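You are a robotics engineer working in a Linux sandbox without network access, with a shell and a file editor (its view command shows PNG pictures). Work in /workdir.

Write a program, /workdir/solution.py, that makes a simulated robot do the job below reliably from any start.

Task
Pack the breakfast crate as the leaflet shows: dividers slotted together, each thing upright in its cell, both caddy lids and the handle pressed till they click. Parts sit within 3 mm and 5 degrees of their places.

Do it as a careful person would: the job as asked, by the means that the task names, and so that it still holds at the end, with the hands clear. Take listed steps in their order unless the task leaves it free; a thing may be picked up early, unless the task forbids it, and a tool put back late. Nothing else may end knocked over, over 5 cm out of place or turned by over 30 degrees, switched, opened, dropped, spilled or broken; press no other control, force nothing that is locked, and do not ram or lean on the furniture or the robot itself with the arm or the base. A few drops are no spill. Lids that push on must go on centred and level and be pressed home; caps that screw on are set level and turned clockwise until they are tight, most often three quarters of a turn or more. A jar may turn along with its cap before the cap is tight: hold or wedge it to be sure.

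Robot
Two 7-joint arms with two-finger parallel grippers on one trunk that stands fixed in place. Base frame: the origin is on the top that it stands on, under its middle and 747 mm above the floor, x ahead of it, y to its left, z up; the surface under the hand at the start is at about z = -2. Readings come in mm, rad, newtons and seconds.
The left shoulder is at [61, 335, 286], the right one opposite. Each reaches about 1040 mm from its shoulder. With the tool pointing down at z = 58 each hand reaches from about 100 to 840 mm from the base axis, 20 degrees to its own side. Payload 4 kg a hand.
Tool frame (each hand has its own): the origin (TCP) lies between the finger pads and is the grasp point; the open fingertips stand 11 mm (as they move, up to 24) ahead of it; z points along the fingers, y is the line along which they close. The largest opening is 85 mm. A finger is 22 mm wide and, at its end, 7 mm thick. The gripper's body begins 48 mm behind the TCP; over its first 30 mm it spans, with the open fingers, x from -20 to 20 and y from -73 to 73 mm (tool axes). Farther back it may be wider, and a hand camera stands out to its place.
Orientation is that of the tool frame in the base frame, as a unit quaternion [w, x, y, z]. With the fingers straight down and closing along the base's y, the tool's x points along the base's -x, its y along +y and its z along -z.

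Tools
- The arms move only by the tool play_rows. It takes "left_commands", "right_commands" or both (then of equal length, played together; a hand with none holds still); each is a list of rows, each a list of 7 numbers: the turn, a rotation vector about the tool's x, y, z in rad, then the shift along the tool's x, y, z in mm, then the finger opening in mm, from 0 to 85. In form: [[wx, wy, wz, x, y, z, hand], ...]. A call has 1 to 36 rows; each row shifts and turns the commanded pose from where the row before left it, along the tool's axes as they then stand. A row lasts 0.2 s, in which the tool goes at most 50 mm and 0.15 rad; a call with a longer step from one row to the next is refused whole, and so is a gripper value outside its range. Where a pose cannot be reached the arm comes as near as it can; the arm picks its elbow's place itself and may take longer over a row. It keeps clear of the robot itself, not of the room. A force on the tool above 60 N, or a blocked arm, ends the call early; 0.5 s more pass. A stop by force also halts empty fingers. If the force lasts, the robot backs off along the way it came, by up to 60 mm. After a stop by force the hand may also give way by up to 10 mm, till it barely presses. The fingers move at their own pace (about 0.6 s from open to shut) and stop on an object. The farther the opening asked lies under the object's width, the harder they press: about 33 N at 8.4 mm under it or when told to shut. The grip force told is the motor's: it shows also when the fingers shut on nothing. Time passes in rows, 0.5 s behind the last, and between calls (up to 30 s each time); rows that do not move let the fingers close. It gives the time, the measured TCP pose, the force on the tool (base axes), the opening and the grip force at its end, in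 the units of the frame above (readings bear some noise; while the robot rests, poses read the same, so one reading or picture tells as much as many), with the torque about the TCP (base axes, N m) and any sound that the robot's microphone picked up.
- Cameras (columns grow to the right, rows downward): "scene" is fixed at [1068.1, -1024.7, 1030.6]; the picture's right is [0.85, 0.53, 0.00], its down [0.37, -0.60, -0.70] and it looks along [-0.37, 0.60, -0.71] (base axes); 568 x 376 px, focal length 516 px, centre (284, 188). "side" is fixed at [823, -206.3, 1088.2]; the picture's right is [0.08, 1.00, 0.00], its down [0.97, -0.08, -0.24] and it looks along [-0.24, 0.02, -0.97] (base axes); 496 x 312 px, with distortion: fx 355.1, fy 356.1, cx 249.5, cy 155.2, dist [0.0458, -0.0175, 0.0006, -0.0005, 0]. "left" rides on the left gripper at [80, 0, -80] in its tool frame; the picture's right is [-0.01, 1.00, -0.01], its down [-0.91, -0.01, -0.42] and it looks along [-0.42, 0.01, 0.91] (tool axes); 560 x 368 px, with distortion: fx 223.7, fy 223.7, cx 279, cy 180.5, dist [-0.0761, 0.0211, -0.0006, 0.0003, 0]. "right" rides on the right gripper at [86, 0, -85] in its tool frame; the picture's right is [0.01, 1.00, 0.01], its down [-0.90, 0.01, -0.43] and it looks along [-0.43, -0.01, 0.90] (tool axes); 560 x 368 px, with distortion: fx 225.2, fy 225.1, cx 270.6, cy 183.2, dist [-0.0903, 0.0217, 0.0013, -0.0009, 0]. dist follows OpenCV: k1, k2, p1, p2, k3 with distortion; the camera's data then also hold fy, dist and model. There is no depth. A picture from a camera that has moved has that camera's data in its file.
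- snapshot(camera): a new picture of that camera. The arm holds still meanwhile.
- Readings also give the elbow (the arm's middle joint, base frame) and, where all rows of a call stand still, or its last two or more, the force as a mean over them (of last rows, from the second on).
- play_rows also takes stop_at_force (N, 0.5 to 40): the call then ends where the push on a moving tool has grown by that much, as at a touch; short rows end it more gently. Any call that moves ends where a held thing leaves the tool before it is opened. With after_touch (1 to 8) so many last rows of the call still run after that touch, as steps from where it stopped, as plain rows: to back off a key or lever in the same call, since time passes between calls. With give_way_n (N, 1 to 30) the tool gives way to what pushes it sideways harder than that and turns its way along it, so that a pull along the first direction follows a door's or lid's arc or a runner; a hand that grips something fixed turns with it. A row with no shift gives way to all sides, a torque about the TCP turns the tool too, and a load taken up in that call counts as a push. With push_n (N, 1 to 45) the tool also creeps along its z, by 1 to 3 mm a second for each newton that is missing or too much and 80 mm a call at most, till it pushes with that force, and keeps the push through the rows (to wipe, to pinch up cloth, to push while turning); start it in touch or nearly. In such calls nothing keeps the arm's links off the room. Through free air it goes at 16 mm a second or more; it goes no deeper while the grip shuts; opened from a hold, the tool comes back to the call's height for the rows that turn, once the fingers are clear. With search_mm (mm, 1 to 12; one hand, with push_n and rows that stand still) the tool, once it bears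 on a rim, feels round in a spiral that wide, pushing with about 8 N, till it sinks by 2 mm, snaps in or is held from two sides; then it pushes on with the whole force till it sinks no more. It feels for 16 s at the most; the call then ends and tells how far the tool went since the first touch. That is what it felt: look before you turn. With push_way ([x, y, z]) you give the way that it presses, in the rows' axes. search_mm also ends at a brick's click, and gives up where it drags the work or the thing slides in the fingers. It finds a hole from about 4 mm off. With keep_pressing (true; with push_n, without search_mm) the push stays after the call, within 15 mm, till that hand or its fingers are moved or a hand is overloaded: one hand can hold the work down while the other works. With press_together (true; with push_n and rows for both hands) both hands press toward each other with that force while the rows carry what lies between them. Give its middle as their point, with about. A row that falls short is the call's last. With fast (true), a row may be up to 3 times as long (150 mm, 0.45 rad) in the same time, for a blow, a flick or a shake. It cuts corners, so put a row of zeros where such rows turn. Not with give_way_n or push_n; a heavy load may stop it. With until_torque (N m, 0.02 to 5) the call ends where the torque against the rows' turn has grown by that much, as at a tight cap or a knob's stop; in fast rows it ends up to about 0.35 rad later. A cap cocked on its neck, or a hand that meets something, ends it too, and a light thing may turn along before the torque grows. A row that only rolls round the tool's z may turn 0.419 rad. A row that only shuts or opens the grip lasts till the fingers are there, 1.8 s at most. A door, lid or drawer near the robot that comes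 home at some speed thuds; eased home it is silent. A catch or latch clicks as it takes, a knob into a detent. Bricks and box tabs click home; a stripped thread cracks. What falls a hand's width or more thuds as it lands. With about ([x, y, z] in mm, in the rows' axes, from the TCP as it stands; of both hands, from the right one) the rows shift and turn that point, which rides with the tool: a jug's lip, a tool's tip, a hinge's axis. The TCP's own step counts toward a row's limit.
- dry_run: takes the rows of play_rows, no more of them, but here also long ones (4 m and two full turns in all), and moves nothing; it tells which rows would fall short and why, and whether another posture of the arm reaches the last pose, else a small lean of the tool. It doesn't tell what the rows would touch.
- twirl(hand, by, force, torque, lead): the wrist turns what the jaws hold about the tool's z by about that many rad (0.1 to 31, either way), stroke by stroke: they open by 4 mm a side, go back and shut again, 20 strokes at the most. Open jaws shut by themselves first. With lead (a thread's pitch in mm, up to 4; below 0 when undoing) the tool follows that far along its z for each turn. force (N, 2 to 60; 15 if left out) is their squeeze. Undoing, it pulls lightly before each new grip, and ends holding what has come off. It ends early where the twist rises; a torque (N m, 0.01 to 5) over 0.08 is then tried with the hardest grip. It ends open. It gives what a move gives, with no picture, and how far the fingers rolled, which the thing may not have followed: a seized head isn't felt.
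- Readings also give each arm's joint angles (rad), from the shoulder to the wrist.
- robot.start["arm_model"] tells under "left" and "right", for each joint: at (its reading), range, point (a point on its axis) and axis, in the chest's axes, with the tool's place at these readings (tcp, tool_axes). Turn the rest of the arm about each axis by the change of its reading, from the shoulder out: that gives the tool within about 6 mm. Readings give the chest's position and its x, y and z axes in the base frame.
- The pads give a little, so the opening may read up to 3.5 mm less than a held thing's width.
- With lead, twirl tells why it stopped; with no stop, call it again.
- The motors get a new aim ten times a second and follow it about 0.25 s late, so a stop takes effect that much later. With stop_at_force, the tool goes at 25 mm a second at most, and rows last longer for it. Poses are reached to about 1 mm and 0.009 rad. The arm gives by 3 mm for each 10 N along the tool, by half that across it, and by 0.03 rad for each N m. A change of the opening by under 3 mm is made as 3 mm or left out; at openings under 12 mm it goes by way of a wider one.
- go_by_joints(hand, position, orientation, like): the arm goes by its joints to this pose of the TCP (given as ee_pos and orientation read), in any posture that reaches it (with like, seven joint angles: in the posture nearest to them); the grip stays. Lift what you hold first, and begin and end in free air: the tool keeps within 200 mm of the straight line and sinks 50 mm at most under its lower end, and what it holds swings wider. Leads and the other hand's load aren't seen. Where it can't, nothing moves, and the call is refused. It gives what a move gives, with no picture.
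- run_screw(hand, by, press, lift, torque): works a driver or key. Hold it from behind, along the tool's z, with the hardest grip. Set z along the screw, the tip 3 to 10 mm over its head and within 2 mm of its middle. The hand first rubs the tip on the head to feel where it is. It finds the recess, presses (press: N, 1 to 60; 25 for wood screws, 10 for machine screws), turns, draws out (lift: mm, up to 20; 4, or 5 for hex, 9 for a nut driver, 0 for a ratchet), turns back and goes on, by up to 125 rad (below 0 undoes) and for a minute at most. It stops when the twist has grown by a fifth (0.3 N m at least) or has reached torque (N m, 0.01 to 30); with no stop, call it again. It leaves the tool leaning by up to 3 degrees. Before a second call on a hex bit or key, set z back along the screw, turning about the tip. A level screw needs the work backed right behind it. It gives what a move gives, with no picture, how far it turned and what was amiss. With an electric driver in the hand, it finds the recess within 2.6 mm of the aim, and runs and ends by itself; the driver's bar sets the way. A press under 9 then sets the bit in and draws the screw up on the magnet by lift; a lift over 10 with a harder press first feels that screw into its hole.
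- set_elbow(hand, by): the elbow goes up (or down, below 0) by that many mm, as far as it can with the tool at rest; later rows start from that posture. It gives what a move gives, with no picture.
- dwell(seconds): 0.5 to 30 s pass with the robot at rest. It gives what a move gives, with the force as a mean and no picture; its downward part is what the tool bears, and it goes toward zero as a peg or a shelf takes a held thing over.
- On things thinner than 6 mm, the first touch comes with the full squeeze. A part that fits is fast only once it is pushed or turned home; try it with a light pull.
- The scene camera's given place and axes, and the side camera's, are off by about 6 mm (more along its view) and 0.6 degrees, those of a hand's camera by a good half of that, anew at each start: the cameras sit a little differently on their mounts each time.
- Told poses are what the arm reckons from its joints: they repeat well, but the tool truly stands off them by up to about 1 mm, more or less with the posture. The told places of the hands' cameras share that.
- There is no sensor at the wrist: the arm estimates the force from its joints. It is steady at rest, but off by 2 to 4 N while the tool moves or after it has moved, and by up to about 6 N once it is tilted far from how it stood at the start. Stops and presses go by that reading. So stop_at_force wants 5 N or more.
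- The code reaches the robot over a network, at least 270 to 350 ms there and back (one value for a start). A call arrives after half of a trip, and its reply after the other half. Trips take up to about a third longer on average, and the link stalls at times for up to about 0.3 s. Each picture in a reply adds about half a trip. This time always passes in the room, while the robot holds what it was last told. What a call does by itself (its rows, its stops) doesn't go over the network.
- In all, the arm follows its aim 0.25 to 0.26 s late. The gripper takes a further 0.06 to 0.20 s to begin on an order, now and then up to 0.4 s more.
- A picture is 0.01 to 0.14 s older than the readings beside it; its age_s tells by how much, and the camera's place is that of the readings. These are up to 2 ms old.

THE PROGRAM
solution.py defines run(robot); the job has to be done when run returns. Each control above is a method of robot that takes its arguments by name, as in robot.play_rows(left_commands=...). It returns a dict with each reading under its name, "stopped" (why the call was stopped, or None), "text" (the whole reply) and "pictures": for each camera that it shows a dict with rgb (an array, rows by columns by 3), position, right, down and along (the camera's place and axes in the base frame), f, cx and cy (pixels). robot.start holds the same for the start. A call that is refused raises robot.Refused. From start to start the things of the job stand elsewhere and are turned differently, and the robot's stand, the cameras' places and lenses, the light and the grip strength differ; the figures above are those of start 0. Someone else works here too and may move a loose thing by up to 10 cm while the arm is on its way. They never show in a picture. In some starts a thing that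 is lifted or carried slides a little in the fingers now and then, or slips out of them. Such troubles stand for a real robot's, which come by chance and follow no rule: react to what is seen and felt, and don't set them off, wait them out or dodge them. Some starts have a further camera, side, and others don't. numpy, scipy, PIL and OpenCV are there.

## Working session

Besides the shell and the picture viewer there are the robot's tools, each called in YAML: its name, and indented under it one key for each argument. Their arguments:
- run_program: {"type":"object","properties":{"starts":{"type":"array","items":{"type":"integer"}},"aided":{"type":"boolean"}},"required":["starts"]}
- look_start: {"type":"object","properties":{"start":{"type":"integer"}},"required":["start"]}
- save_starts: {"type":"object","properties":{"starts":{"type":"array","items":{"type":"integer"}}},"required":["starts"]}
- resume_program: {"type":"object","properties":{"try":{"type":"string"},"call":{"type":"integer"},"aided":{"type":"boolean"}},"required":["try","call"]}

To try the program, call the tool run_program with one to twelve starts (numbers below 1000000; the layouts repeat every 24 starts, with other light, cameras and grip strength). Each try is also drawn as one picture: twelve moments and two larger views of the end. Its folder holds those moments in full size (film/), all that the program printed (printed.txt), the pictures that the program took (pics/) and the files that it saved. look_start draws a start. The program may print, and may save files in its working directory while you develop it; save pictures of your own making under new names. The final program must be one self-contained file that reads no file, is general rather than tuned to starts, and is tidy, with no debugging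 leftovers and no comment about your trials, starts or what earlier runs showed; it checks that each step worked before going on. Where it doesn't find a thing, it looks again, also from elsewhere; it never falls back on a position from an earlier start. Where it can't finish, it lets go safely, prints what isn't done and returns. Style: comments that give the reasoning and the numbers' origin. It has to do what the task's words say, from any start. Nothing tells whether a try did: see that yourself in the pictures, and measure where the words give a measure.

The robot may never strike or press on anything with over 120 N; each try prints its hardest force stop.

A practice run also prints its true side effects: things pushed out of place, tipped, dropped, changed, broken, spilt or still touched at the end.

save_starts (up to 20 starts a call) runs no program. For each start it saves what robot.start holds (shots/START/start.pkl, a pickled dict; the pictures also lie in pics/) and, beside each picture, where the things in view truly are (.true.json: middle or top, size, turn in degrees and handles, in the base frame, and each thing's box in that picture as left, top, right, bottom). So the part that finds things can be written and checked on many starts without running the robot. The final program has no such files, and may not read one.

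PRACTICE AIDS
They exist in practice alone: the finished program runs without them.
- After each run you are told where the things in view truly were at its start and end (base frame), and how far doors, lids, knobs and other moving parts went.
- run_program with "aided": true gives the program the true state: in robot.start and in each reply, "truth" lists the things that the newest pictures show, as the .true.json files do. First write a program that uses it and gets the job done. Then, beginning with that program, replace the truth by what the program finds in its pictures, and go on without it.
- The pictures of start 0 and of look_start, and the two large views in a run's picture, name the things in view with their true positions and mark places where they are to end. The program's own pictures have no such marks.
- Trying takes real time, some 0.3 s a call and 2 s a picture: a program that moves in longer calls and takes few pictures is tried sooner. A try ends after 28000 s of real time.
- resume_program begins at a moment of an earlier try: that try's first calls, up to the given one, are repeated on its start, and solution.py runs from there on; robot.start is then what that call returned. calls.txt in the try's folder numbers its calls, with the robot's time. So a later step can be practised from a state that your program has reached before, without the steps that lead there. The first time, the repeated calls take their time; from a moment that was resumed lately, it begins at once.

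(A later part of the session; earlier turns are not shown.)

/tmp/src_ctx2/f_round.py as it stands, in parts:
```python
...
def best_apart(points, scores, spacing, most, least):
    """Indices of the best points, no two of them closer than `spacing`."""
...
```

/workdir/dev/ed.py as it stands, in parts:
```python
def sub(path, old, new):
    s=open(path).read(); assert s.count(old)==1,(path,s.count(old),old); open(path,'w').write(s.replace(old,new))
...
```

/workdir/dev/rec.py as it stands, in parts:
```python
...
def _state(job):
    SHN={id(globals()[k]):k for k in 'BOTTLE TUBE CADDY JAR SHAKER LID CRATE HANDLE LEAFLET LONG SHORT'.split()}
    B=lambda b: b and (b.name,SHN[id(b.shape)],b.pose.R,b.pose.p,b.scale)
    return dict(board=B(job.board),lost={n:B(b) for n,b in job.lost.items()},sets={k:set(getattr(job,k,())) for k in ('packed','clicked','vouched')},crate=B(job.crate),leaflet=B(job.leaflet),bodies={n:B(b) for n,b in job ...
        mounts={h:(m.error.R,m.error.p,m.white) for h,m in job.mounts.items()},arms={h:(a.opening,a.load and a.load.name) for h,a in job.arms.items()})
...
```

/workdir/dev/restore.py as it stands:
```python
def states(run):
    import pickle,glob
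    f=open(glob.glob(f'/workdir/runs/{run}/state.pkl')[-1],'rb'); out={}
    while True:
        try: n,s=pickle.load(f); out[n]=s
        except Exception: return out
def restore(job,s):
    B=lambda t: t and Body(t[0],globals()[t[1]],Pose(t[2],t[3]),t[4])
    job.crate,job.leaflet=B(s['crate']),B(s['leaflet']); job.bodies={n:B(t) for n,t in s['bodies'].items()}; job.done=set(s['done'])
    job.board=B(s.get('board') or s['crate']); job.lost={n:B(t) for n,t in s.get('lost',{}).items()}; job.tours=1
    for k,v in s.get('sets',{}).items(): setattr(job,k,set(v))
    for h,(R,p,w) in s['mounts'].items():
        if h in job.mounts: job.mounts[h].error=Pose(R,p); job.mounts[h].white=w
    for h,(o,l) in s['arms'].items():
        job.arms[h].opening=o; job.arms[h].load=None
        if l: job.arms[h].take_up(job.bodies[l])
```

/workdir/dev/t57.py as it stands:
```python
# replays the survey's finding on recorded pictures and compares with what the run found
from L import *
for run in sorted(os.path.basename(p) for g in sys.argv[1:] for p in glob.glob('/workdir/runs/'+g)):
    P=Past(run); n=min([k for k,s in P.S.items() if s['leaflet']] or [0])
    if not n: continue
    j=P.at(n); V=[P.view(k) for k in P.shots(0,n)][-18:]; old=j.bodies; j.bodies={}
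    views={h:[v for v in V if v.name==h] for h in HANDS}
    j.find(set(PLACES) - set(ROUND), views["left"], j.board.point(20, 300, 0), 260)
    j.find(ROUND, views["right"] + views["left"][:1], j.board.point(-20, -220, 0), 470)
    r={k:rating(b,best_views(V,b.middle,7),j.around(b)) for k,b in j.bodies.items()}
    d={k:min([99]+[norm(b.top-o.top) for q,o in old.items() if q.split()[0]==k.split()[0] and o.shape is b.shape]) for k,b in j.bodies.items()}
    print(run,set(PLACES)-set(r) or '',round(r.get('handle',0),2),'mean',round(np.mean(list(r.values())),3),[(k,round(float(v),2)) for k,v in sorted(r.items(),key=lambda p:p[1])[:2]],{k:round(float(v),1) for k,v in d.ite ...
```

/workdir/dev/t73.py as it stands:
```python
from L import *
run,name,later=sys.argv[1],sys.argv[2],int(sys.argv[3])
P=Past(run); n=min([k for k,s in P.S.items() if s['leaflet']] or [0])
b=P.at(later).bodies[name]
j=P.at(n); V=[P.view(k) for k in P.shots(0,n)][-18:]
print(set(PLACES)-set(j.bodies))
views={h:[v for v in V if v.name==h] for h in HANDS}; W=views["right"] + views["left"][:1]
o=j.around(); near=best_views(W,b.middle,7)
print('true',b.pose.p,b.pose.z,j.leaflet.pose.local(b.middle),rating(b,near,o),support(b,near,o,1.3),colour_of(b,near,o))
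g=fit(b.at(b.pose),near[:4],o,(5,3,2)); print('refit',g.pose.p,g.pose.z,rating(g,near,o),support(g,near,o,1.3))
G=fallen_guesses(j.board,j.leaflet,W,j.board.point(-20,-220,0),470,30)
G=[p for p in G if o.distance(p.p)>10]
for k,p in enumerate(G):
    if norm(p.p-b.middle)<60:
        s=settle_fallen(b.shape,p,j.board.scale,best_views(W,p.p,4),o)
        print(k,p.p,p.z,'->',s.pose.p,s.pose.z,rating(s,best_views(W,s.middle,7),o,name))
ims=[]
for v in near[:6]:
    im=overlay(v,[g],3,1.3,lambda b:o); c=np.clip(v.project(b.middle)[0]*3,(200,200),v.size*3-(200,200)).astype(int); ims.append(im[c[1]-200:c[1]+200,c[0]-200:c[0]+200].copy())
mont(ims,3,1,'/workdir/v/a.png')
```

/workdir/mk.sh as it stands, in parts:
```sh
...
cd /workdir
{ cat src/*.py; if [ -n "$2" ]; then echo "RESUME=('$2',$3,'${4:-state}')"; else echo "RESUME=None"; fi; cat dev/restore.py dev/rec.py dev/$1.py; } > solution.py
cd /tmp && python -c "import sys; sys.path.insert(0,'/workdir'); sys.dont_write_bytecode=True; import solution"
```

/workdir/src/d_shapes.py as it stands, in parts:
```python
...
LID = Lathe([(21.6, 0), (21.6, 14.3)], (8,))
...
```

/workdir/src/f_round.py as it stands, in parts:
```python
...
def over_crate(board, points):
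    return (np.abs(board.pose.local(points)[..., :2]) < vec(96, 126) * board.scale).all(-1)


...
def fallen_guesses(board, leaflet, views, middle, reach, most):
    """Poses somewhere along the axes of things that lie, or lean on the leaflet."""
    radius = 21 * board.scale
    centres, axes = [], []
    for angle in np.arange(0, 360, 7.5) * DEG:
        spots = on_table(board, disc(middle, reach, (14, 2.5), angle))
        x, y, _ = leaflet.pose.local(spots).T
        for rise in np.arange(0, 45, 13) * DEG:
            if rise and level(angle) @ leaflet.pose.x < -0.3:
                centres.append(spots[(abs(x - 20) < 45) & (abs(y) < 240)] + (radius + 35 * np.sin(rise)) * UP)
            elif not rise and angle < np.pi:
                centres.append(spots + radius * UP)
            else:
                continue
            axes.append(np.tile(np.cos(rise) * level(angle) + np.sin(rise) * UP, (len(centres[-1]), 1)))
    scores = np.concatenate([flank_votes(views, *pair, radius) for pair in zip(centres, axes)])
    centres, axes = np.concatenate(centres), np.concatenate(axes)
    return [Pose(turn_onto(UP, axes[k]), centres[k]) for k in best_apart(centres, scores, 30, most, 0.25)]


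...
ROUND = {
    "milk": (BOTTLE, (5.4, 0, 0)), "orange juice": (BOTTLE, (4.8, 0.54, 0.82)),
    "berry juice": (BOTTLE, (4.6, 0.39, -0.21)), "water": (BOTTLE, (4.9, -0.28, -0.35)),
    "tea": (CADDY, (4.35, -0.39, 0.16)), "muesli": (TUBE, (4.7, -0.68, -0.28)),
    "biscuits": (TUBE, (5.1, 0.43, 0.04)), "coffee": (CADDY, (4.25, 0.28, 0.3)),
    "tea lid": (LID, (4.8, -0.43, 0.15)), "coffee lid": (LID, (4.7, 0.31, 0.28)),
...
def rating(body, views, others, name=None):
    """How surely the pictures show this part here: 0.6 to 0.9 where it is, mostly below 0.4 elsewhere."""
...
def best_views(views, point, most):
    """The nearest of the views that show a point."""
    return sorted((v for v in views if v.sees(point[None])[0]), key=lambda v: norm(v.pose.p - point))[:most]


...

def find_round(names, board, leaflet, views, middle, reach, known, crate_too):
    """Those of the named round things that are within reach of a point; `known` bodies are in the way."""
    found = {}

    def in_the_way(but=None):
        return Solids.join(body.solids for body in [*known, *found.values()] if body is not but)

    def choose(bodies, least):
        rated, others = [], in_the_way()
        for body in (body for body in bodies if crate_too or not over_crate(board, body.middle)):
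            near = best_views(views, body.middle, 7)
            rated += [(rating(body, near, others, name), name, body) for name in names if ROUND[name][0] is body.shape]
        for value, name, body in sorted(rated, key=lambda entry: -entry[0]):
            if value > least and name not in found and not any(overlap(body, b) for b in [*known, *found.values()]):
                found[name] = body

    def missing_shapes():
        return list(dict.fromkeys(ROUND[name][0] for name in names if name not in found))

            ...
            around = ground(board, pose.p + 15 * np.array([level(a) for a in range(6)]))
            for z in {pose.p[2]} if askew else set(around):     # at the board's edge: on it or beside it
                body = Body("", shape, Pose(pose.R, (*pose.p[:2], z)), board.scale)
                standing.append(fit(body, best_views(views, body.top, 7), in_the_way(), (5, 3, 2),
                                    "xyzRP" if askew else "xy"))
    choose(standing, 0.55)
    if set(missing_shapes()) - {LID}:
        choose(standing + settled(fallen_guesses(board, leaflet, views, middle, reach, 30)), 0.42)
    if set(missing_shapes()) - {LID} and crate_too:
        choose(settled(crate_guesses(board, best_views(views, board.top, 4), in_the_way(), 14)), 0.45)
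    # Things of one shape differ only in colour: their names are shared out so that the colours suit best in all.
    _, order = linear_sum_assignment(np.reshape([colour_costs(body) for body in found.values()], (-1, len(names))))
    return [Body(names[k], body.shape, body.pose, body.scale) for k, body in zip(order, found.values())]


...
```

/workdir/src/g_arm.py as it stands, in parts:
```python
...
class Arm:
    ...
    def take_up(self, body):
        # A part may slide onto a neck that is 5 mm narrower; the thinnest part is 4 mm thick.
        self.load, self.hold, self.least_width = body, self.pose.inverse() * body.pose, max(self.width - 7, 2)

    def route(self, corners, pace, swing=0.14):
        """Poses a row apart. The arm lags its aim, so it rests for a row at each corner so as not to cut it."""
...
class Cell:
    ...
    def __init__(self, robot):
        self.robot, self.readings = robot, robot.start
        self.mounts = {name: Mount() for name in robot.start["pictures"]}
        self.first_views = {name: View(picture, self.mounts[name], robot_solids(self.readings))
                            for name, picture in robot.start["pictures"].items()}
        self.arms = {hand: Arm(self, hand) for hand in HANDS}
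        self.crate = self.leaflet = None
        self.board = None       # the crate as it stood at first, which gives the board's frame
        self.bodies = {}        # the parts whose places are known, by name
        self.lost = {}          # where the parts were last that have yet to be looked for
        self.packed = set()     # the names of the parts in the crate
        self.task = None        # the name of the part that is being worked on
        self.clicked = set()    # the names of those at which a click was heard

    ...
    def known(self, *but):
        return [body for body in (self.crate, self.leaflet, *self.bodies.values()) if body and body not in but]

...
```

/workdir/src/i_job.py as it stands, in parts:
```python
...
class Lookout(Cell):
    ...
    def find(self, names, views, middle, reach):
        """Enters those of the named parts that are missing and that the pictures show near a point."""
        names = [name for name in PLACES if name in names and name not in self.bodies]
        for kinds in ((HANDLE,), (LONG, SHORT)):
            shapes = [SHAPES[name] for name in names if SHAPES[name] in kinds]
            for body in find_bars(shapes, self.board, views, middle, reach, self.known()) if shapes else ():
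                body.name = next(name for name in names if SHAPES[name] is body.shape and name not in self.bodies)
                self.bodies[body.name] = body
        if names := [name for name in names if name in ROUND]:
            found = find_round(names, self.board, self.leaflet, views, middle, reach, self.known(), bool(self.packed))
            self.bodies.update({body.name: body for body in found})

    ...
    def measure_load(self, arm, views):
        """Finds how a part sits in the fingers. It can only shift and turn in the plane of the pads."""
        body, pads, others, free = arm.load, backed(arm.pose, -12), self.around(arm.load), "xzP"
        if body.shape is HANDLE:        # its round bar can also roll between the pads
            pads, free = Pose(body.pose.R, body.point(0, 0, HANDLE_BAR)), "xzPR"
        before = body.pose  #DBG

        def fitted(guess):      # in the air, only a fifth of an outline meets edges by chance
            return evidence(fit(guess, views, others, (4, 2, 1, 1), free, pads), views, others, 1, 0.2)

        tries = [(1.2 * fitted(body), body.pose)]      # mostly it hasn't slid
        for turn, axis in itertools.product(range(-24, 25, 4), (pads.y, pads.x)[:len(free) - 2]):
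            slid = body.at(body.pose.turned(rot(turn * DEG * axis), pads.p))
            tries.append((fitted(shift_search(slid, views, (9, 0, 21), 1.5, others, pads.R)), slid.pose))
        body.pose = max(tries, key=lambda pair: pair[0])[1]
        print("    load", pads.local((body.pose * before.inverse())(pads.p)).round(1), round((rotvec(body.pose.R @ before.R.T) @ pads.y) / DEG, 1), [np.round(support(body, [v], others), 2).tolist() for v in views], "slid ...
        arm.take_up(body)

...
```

View /workdir/v/a.png

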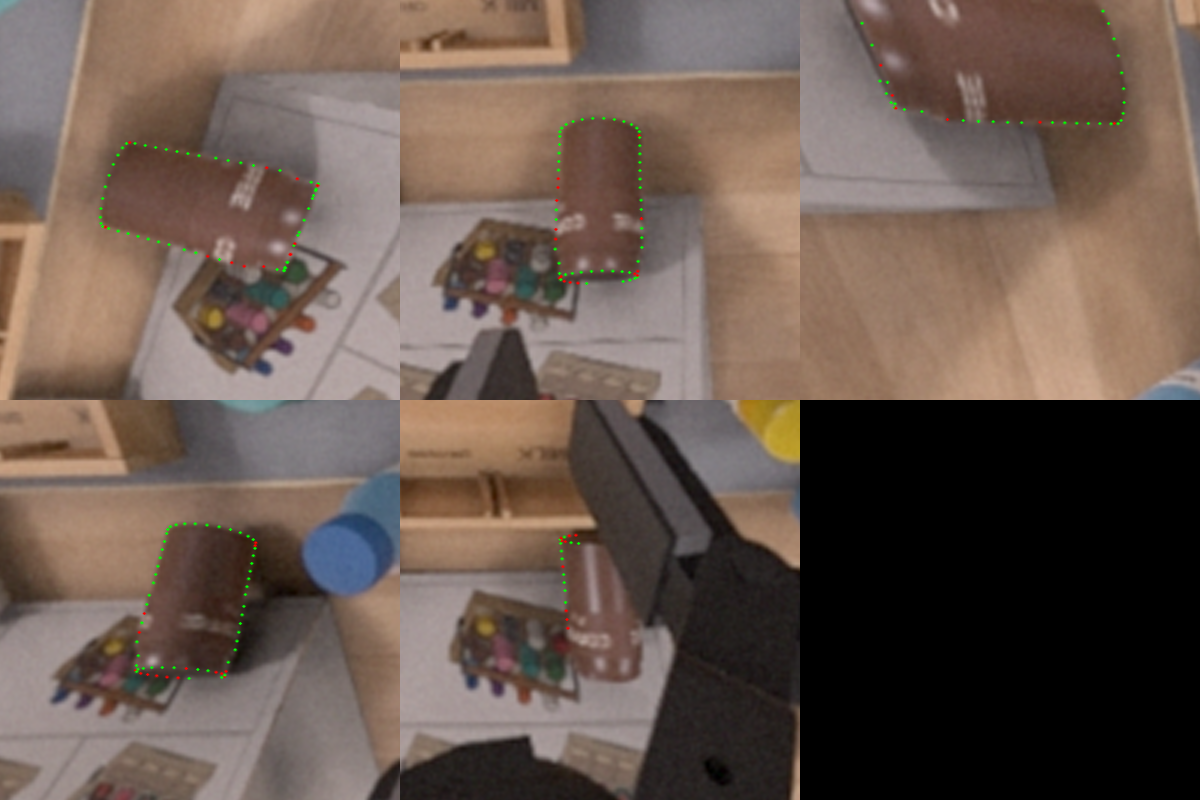

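```bash
cd /workdir && PYTHONPATH=dev python - <<'EOF'
from ed import *
F='src/f_round.py'
sub(F,"best_apart(centres, scores, 30, most, 0.25)]","best_apart(centres, scores, 30, most, 0.12)]")
sub('src/i_job.py',"(9, 0, 21), 1.5","(9, 0, 24), 1.5")
EOF
cd dev; OMP_NUM_THREADS=1 python t73.py 038_start157 coffee 495; cat t65.py; (time OMP_NUM_THREADS=1 python t57.py '038*' > /tmp/t57a.txt) 2>&1 | grep real & OMP_NUM_THREADS=1 python t57.py '035*' > /tmp/t57b.txt; wait; cat /tmp/t57a.txt /tmp/t57b.txt | cut -c1-150
```

```text
{'coffee'}
true [302.1  -77.17   8.97] [-0.79  0.05  0.61] [  13.48 -145.86   33.89] 0.4454096716569971 (np.float64(0.5212525356262189), 238) [4.68 0.33 0.28]
refit [301.12 -75.8    8.77] [-0.75  0.04  0.66] 0.5825026001392498 (np.float64(0.6556149365276651), 249)
1 [266.66 -75.16  36.55] [-0.77  0.1   0.63] -> [301.65 -76.23   9.37] [-0.75  0.05  0.65] 0.6037093782880888
# replays all recorded searches for bars and compares
from L import *
import re
for f in sorted(p for g in sys.argv[1:] for p in glob.glob(f'../runs/{g}/log.txt')):
    P=None; seen=set()
    for l in open(f):
        m=re.match(r'(\d+) +searched (\w+ divider \d|handle) \[(.*?)\] -> (.*)',l)
        if m and os.path.exists(f.replace('log.txt','rec.pkl')) and m[1] not in seen:
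            seen.add(m[1]); P=P or Past(f.split('/')[2]); n=int(m[1]); S=P.shots(0,n)[-4:]; after=dict(P.at(n).bodies); j=P.at(S[-2]); V=[P.view(k) for k in S]
            if not j.lost: continue
            miss=[k for k in PLACES if k not in ROUND and k not in j.bodies]; t=time.time()
            j.find(miss,V,next(iter(j.lost.values())).middle,300)
            print(f.split('/')[2],n,round(time.time()-t),*[(k,k in after,k in j.bodies and (round(j.bodies[k].tilt/DEG),k in after and round(float(norm(j.bodies[k].top-after[k].top)),1))) for k in miss],flush=True)
real	3m38.016s
038_start155  0.87 mean 0.8 [('jam', 0.68), ('berry juice', 0.7)] {}
038_start156  0.8 mean 0.823 [('berry juice', 0.62), ('long divider 2', 0.72)] {}
038_start157  0.83 mean 0.778 [('coffee', 0.61), ('milk', 0.69)] {'coffee': 99.0}
038_start158  0.85 mean 0.82 [('tea', 0.57), ('orange juice', 0.75)] {}
038_start159  0.87 mean 0.807 [('berry juice', 0.64), ('milk', 0.72)] {}
038_start160  0.83 mean 0.749 [('tea', 0.55), ('long divider 2', 0.65)] {}
038_start161  0.88 mean 0.818 [('long divider 1', 0.73), ('berry juice', 0.76)] {}
038_start162  0.84 mean 0.748 [('long divider 2', 0.54), ('coffee', 0.65)] {}
038_start163  0.82 mean 0.766 [('berry juice', 0.59), ('short divider 2', 0.65)] {}
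038_start164  0.85 mean 0.781 [('pepper', 0.67), ('berry juice', 0.7)] {}
038_start165  0.81 mean 0.753 [('jam', 0.59), ('berry juice', 0.68)] {}
038_start166  0.78 mean 0.815 [('long divider 2', 0.65), ('long divider 1', 0.71)] {}
035_start145  0.83 mean 0.813 [('tea', 0.67), ('long divider 2', 0.7)] {}
035_start146  0.92 mean 0.801 [('orange juice', 0.67), ('salt', 0.67)] {}
035_start147  0.9 mean 0.827 [('berry juice', 0.72), ('pepper', 0.75)] {}
035_start148  0.86 mean 0.816 [('berry juice', 0.65), ('tea', 0.7)] {}
035_start149  0.84 mean 0.831 [('salt', 0.73), ('long divider 2', 0.76)] {}
035_start150  0.92 mean 0.841 [('pepper', 0.69), ('tea', 0.76)] {}
035_start151  0.87 mean 0.853 [('orange juice', 0.76), ('long divider 2', 0.78)] {}
035_start152  0.9 mean 0.788 [('long divider 2', 0.64), ('tea', 0.65)] {}
035_start153  0.88 mean 0.806 [('berry juice', 0.67), ('orange juice', 0.7)] {}
035_start154  0.72 mean 0.748 [('berry juice', 0.6), ('long divider 2', 0.61)] {}
```

```bash
cd /workdir && PYTHONPATH=dev python - <<'EOF'
from ed import *
F='src/f_round.py'
sub(F,'''known, crate_too):
    """Those of the named round things that are within reach of a point; `known` bodies are in the way."""
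''','''known, carried):
    """Those of the named round things that are within reach of a point; `known` bodies are in the way.

    The crate's many edges can mimic a thing, so only what has been `carried` is looked for there.
    """
''')
sub(F,'''        for body in (body for body in bodies if crate_too or not over_crate(board, body.middle)):
            near = best_views(views, body.middle, 7)
            rated += [(rating(body, near, others, name), name, body) for name in names if ROUND[name][0] is body.shape]
''','''        for body in bodies:
            near = best_views(views, body.middle, 7)
            rated += [(rating(body, near, others, name), name, body) for name in names
                      if ROUND[name][0] is body.shape and (name in carried or not over_crate(board, body.middle))]
''')
sub(F,"    if set(missing_shapes()) - {LID} and crate_too:","    if set(missing_shapes()) - {LID} and carried & set(names) - set(found):")
sub('src/i_job.py',"self.known(), bool(self.packed))","self.known(), self.carried)")
G='src/g_arm.py'
sub(G,'''max(self.width - 7, 2)
''','''max(self.width - 7, 2)
        self.cell.carried.add(body.name)
''')
sub(G,'''        self.packed = set()     # the names of the parts in the crate
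''','''        self.carried = set()    # the names of the parts that have been in a hand
        self.packed = set()     # the names of the parts in the crate
''')
sub('dev/rec.py',"('packed','clicked','vouched')","('packed','clicked','vouched','carried')")
EOF
sed -n 1,60p src/a_geom.py; sed -n 1,127p src/d_shapes.py; cat src/e_find.py
```

```text
import functools
import heapq
import itertools

import cv2
import numpy as np
from scipy import ndimage
from scipy.optimize import linear_sum_assignment
from scipy.spatial.transform import Rotation

# ----------------------------------------------------------------------------------------------
# Geometry. Lengths are in mm, angles in rad, everything in the robot's base frame unless said.
# ----------------------------------------------------------------------------------------------

DEG = np.pi / 180
EX, EY, UP = np.eye(3)


def vec(*values):
    return np.array(values, float)


def norm(v):
    v = np.asarray(v)
    return np.sqrt(v @ v if v.ndim == 1 else (v * v).sum(-1))


def unit(v):
    return v / (norm(v)[..., None] + 1e-12)


def cross(a, b):
    (ax, ay, az), (bx, by, bz) = a.T, b.T
    return np.array([ay * bz - az * by, az * bx - ax * bz, ax * by - ay * bx]).T


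def rot(rotvec):
    return cv2.Rodrigues(np.asarray(rotvec, float))[0]


def rotvec(R):
    return Rotation.from_matrix(R).as_rotvec()


def wrap(angle):
    return (angle + np.pi) % (2 * np.pi) - np.pi


def heading(v):
    return np.arctan2(v[1], v[0])


def level(angle):
    return vec(np.cos(angle), np.sin(angle), 0)


def angle_between(a, b):
    return np.arctan2(norm(cross(a, b)), a @ b)




# ----------------------------------------------------------------------------------------------
# The parts of the kit. Their measures were read off close pictures; the whole kit comes a few
# percent larger or smaller, and that one factor is measured on the crate.
# ----------------------------------------------------------------------------------------------

def dotted(pieces, pitch, width):
    """Points along straight pieces, each given as (start, end, further numbers): point, direction, numbers."""
    rows = [np.zeros((0, 6 + width))]
    for a, b, first, last in pieces:
        a, b = vec(*a), vec(*b)
        count = max(round(norm(b - a) / pitch), 1)
        ends = np.r_[a, unit(b - a), first], np.r_[b, unit(b - a), last]
        rows.append(np.linspace(*ends, 2 * count + 1)[1::2])
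    return np.split(np.concatenate(rows), (3, 6), 1)


class Shape:
    """Solids and what outlines them: `lines` that always show (start, end and maybe the lighter side),
    `corners` that count only against the background (start, end, the two faces' normals), and `cones`
    (start, end, their radii)."""

    def __init__(self, solids, lines=(), corners=(), cones=(), height=0.0, half=0.0, pitch=5):
        self.solids, self.height, self.half = Solids.join(solids), height, half
        self.lines = dotted([(a, b, *(side or [np.zeros(3)]) * 2) for a, b, *side in lines], pitch, 3)
        self.corners = dotted([(a, b, np.r_[m, n], np.r_[m, n]) for a, b, m, n in corners], pitch, 6)
        slopes = [(r1 - r0) / norm(vec(*b) - a) for a, b, r0, r1 in cones]
        self.cones = dotted([(a, b, (r0, k), (r1, k)) for (a, b, r0, r1), k in zip(cones, slopes)], pitch, 2)

    def cloud(self):
        return self.solids.surface(12)

    def outline(self, eye):
        """Points, tangents and lighter sides of the edges, and of the cones where the sight grazes them."""
        centre, axis, numbers = self.cones
        radius, slope = numbers[:, :1], numbers[:, 1:]
        along = ((eye - centre) * axis).sum(1, keepdims=True)
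        facing = eye - centre - along * axis
        cosine = (radius + slope * along) / (norm(facing)[:, None] + 1e-9)
        grazed = np.abs(cosine[:, 0]) < 0.95
        points, tangents, normals = self.corners
        contour = ((eye - points) * normals[:, :3]).sum(1) * ((eye - points) * normals[:, 3:]).sum(1) < 0
        parts = [self.lines, [v[contour] for v in (points, tangents, 0 * points)]]
        for side in (-1, 1):
            out = unit(cosine * facing + side * np.sqrt(np.maximum(1 - cosine ** 2, 0)) * cross(axis, facing))
            parts.append([v[grazed] for v in (centre + radius * out, unit(axis + slope * out), 0 * out)])
        return [np.concatenate(column) for column in zip(*parts)]


class Body:
    """A shape at a place. Its origin is the middle of its underside, its z is up when it stands."""

    def __init__(self, name, shape, pose, scale):
        self.name, self.shape, self.pose, self.scale = name, shape, pose, scale

    def at(self, pose):
        return Body(self.name, self.shape, pose, self.scale)

    def point(self, *local):
        return self.pose(vec(*local) * self.scale)

    @property
    def height(self):
        return self.shape.height * self.scale

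    @property
    def middle(self):
        return self.point(0, 0, self.shape.height / 2)

    @property
    def top(self):
        return self.point(0, 0, self.shape.height)

    @property
    def tilt(self):
        return angle_between(self.pose.z, UP)

    @property
    def solids(self):
        return self.shape.solids.placed(self.pose, self.scale)

    def outline(self, eye):
        eye = self.pose.local(eye) / self.scale
        points, tangents, lighter = self.shape.outline(eye)
        seen = ~self.shape.solids.hides(points, eye, -0.4)
        return self.pose(points[seen] * self.scale), tangents[seen] @ self.pose.R.T, lighter[seen] @ self.pose.R.T


def chain(corners):
    return list(zip(corners, corners[1:]))


def rectangle(x, y, z):
    return chain([(-x, -y, z), (x, -y, z), (x, y, z), (-x, y, z), (-x, -y, z)])


def ring(radius, z, count=24):
    return chain([radius / np.cos(np.pi / count) * level(a) + z * UP for a in np.linspace(0, 2 * np.pi, count + 1)])


class Lathe(Shape):
    """A round thing, from its profile of (radius, height). `plain` are heights that show its own colour,
    `lettering` is the height of its printed name."""

    def __init__(self, profile, plain, lettering=0.0, rings=()):
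        cones = [(z0 * UP, z1 * UP, r0, r1) for (r0, z0), (r1, z1) in chain(profile) if z1 - z0 > 3]
        solids = [Solids.rod(a, b, min(r0, r1)) for a, b, r0, r1 in cones]
        solids += [Solids.rod(a, a + t * (b - a), r0 + t * (r1 - r0))
                   for a, b, r0, r1 in cones if r0 - r1 > 3 for t in (0.2, 0.45, 0.7)]
        lines = [piece for circle in (profile[0], profile[-1], *rings) for piece in ring(*circle)]
        super().__init__(solids, lines, cones=cones, height=profile[-1][1])
        self.profile, self.plain, self.lettering = np.array(profile), plain, lettering
        self.radius = self.profile[:, 0].max()

    def radius_at(self, z):
        return np.interp(z, self.profile[:, 1], self.profile[:, 0])


BOTTLE = Lathe([(20.7, 1), (21.4, 3), (21.5, 74), (11.5, 101.5), (14.6, 102), (14.4, 113.7)], (12, 30, 82), 58)
TUBE = Lathe([(21.3, 0.5), (21.6, 91.2)], (15, 45, 80), 67)
CADDY = Lathe([(21, 0), (21, 33), (21.4, 35), (21.4, 65), (19.5, 67), (19, 77)], (10, 25, 40), 57)
JAR = Lathe([(20.8, 1.5), (21.4, 4), (21.4, 49), (20.5, 52), (20.3, 64.3)], (9, 46, 58), 32, [(21.6, 17.5), (21.6, 41)])
SHAKER = Lathe([(20, 0.4), (20.4, 30), (20.4, 54), (19.7, 67), (15.5, 72)], (10, 22, 60), 44, [(19.7, 67)])
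LID = Lathe([(21.6, 0), (21.6, 14.3)], (8,))
LID_SEAT = 68.0     # of a closed lid's lower rim, over its caddy's foot
# ----------------------------------------------------------------------------------------------
# Finding things without a first guess
# ----------------------------------------------------------------------------------------------

def grid_points(frame, xs, ys, z=0.0):
    x, y = np.meshgrid(xs, ys, indexing="ij")
    return frame(np.stack([x, y, np.full(x.shape, z)], -1))


def edge_field(views, points):
    """Edges in a plane of grid points, as a mean over the views: strength times e^(2i direction).

    Edges that truly lie in the plane fall on the same cells in every view; others are smeared out.
    """
    total, count = np.zeros(points.shape[:2] + (2,), np.float32), np.zeros(points.shape[:2], np.float32)
    for view in views:
        pixels, seen = view.project(points)
        seen &= view.sample(pixels, view.open) > 0.5
        total += seen[..., None] * orientations(tones_of(cv2.GaussianBlur(view.sample(pixels), (0, 0), 0.7)))
        count += seen
    return total / (count[..., None] + 0.3)


def peaks(score, spacing, most, least=0.0):
    """Indices of the highest local maxima."""
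    top = (score == ndimage.maximum_filter(score, spacing)) & (score > least)
    return np.argwhere(top)[np.argsort(-score[top])[:most]]


def turned_field(field, angle):
    """The field in axes turned by `angle` about the grid's middle: above 0 for edges across the new x."""
    side = len(field)
    matrix = cv2.getRotationMatrix2D(((side - 1) / 2,) * 2, -angle / DEG, 1)
    return cv2.warpAffine(field @ np.float32([np.cos(2 * angle), np.sin(2 * angle)]), matrix, (side, side))


def find_crate(views):
    """The crate, by the rectangle of its rim, anywhere in the arms' reach. None if it isn't seen."""
    pitch, rim = 3, 44
    cells = pitch * np.arange(-190, 191)
    field = edge_field(views, grid_points(MID_REACH, cells, cells, rim))
    half_x, half_y = round(92 / pitch), round(122 / pitch)
    angles = np.arange(-90, 90, 3) * DEG
    scores = []
    for angle in angles:
        across = turned_field(field, angle)
        long, short = cv2.blur(across, (2 * half_y, 5)), cv2.blur(-across, (5, 2 * half_x))
        sides = [np.roll(long, k * half_x, 0) for k in (-1, 1)] + [np.roll(short, k * half_y, 1) for k in (-1, 1)]
        scores.append(np.prod(np.maximum(sides, 0.02), 0))
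    best, which = np.max(scores, 0), np.argmax(scores, 0)
    tried = []
    for i, j in peaks(best, 7, 5):
        R = rot(angles[which[i, j]] * UP)
        crate = Body("crate", CRATE, Pose(R, MID_REACH.p + R @ vec(cells[i], cells[j], rim - 38)), 1.0)
        fit(crate, views, reaches=(8, 6, 4), free="xyzY")
        tried.append((support(crate, views, within=4)[0], crate))
    score, crate = max(tried, key=lambda pair: pair[0], default=(0, None))
    return crate if score > 0.45 else None


def sharpen_crate(crate, views):
    """The crate's true size and height. Its two rim edges are easily mixed up, so several guesses are tried."""
    tries = []
    for scale, rise in itertools.product((0.96, 0.987, 1.013, 1.04), (-7, 0, 7)):
        guess = Body("crate", CRATE, crate.pose.shifted(rise * UP), scale)
        fit(shift_search(guess, views, (8, 8, 0), 2), views, reaches=(3, 2), free="xyzYs")
        tries.append(guess)
    return max(tries, key=lambda body: support(body, views, within=1.5)[0])
```

```bash
cd /workdir; cat mk.sh; wc -l src/*.py; grep -n "#DBG" src/*.py | wc -l; grep -n "#DBG" src/*.py
```

```text
#!/bin/bash
# mk.sh runner [run call mode]
cd /workdir
{ cat src/*.py; if [ -n "$2" ]; then echo "RESUME=('$2',$3,'${4:-state}')"; else echo "RESUME=None"; fi; cat dev/restore.py dev/rec.py dev/$1.py; } > solution.py
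cd /tmp && python -c "import sys; sys.path.insert(0,'/workdir'); sys.dont_write_bytecode=True; import solution"
   208 src/a_geom.py
    91 src/b_hand.py
   261 src/c_view.py
   204 src/d_shapes.py
    70 src/e_find.py
   407 src/f_round.py
   405 src/g_arm.py
   102 src/h_grasp.py
   248 src/i_job.py
   453 src/j_job.py
  2449 total
33
src/f_round.py:391:        if DEBUG: DEBUG.append((len(strips), bar.shape.half, round(rating(bar, near, others), 2), round(evidence(bar, near, others)), round(bar.tilt / DEG), bar.middle.round(), bar.shape is HANDLE or (round(float(slots_seen(bar, near)), 2), round(float(slots_seen(upended(bar), near)), 2))))  #DBG
src/f_round.py:407:DEBUG = []  #DBG
src/g_arm.py:116:    def force(self):  #DBG
src/g_arm.py:117:        return vec(*self.cell.readings[self.hand + "_ft_force"])  #DBG
src/g_arm.py:119:    @property  #DBG
src/g_arm.py:152:        if "every row is in reach" not in text: print("   dry", self.hand, text[:300])  #DBG
src/g_arm.py:260:                print("   no way", self.hand, goal.p.round(), goal.z.round(2))  #DBG
src/i_job.py:133:        print("   at place", body.name, place.local(best.pose.p).round(1), (rotvec(place.R.T @ best.pose.R) / DEG).round(), round(rating(best, views, others), 2))  #DBG
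src/i_job.py:142:            if 20 < support(seen, views, others)[1] and rating(seen, views, others) < .5: print("   weak", body.name, round(rating(seen, views, others), 2), np.round(support(seen, views, others, 1.3), 2))  #DBG
src/i_job.py:160:                print("   searched", old.name, old.pose.p.round(), "->", old.name in self.bodies and (self.bodies[old.name].pose.p.round(), round(self.bodies[old.name].tilt / DEG)))  #DBG
src/i_job.py:180:        print("    anchor", arm.hand, *[self.crate.pose.local(c.pose.p).round(1) for c in seen], np.round(shares, 2))  #DBG
src/i_job.py:210:        before = body.pose  #DBG
src/i_job.py:220:        print("    load", pads.local((body.pose * before.inverse())(pads.p)).round(1), round((rotvec(body.pose.R @ before.R.T) @ pads.y) / DEG, 1), [np.round(support(body, [v], others), 2).tolist() for v in views], "slid" * (body.pose is not tries[0][1]), round(max([t[0] for t in tries[1:]]) / tries[0][0], 2))  #DBG
src/i_job.py:235:        print("    packed", name, place.local(seen.pose.p).round(1), round(seen.tilt / DEG, 1), [np.round(support(seen, [v], others, 1.3), 2).tolist() for v in views], round(rating(seen, views, others), 2))  #DBG
src/j_job.py:54:            print("  merit", round(merit, 1), {"+".join(b.name for b in some): round(g, 1) for some, g in merits.items() if g > merit})  #DBG
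src/j_job.py:91:            print("  pick", body.name, arm.hand, round(merit, 1), "room", round(room_for(pose, grasp.opening, grasp.width, self.obstacles(body)), 1), round(grasp.opening), grasp.pose.p.round(), pose.p.round(), pose.z.round(2))  #DBG
src/j_job.py:105:        print("    look", (seen.pose.p - body.pose.p).round(1), np.round(support(seen, [view], self.around(body)), 2), round(rating(seen, [view], self.around(body)), 2))  #DBG
src/j_job.py:123:            print("    grip", arm.width, round(grasp.width, 1), pose.local(arm.pose.p).round(1), arm.force)  #DBG
src/j_job.py:162:            print("  meet", round(merit, 1), self.board.pose.local(offer.p).round(), offer.z.round(2), take.z.round(2), "room", round(room_for(grasp.pose, grasp.opening, grasp.width, fingers), 1))  #DBG
src/j_job.py:200:            print("  set down", body.name, board.pose.local(pose.p).round())  #DBG
src/j_job.py:203:                print("    down", (arm.pose.p - pose.p).round(1), arm.force)  #DBG
src/j_job.py:221:            print("    aside", round(aside, 1))  #DBG
src/j_job.py:296:                print("    threaded", seat.local(body.pose.p).round(1), arm.force)  #DBG
src/j_job.py:298:            print("    down", seat.local(body.pose.p).round(1), arm.force)  #DBG
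src/j_job.py:303:                    print("    down", seat.local(body.pose.p).round(1), arm.force)  #DBG
src/j_job.py:306:                print("    firm", seat.local(body.pose.p).round(1), arm.force)  #DBG
src/j_job.py:335:        print("    on top", round(arm.pose.p[2] - tip_reach(0) - body.height - self.place_of(name).p[2], 1), arm.force)  #DBG
src/j_job.py:341:            print("    press", force, (arm.pose.p - top.p).round(1), arm.force)  #DBG
src/j_job.py:344:            print("    on top", round(arm.pose.p[2] - tip_reach(0) - body.height - self.place_of(name).p[2], 1), arm.force)  #DBG
src/j_job.py:400:        waiting = [name for name in waiting if name not in self.done]  #DBG
src/j_job.py:403:            print(name, self.readings["clock"])  #DBG
src/j_job.py:410:                tries[name] += 2 * ("in sight" in str(trouble))  #DBG
src/j_job.py:449:            import traceback; print(traceback.format_exc())  #DBG
```

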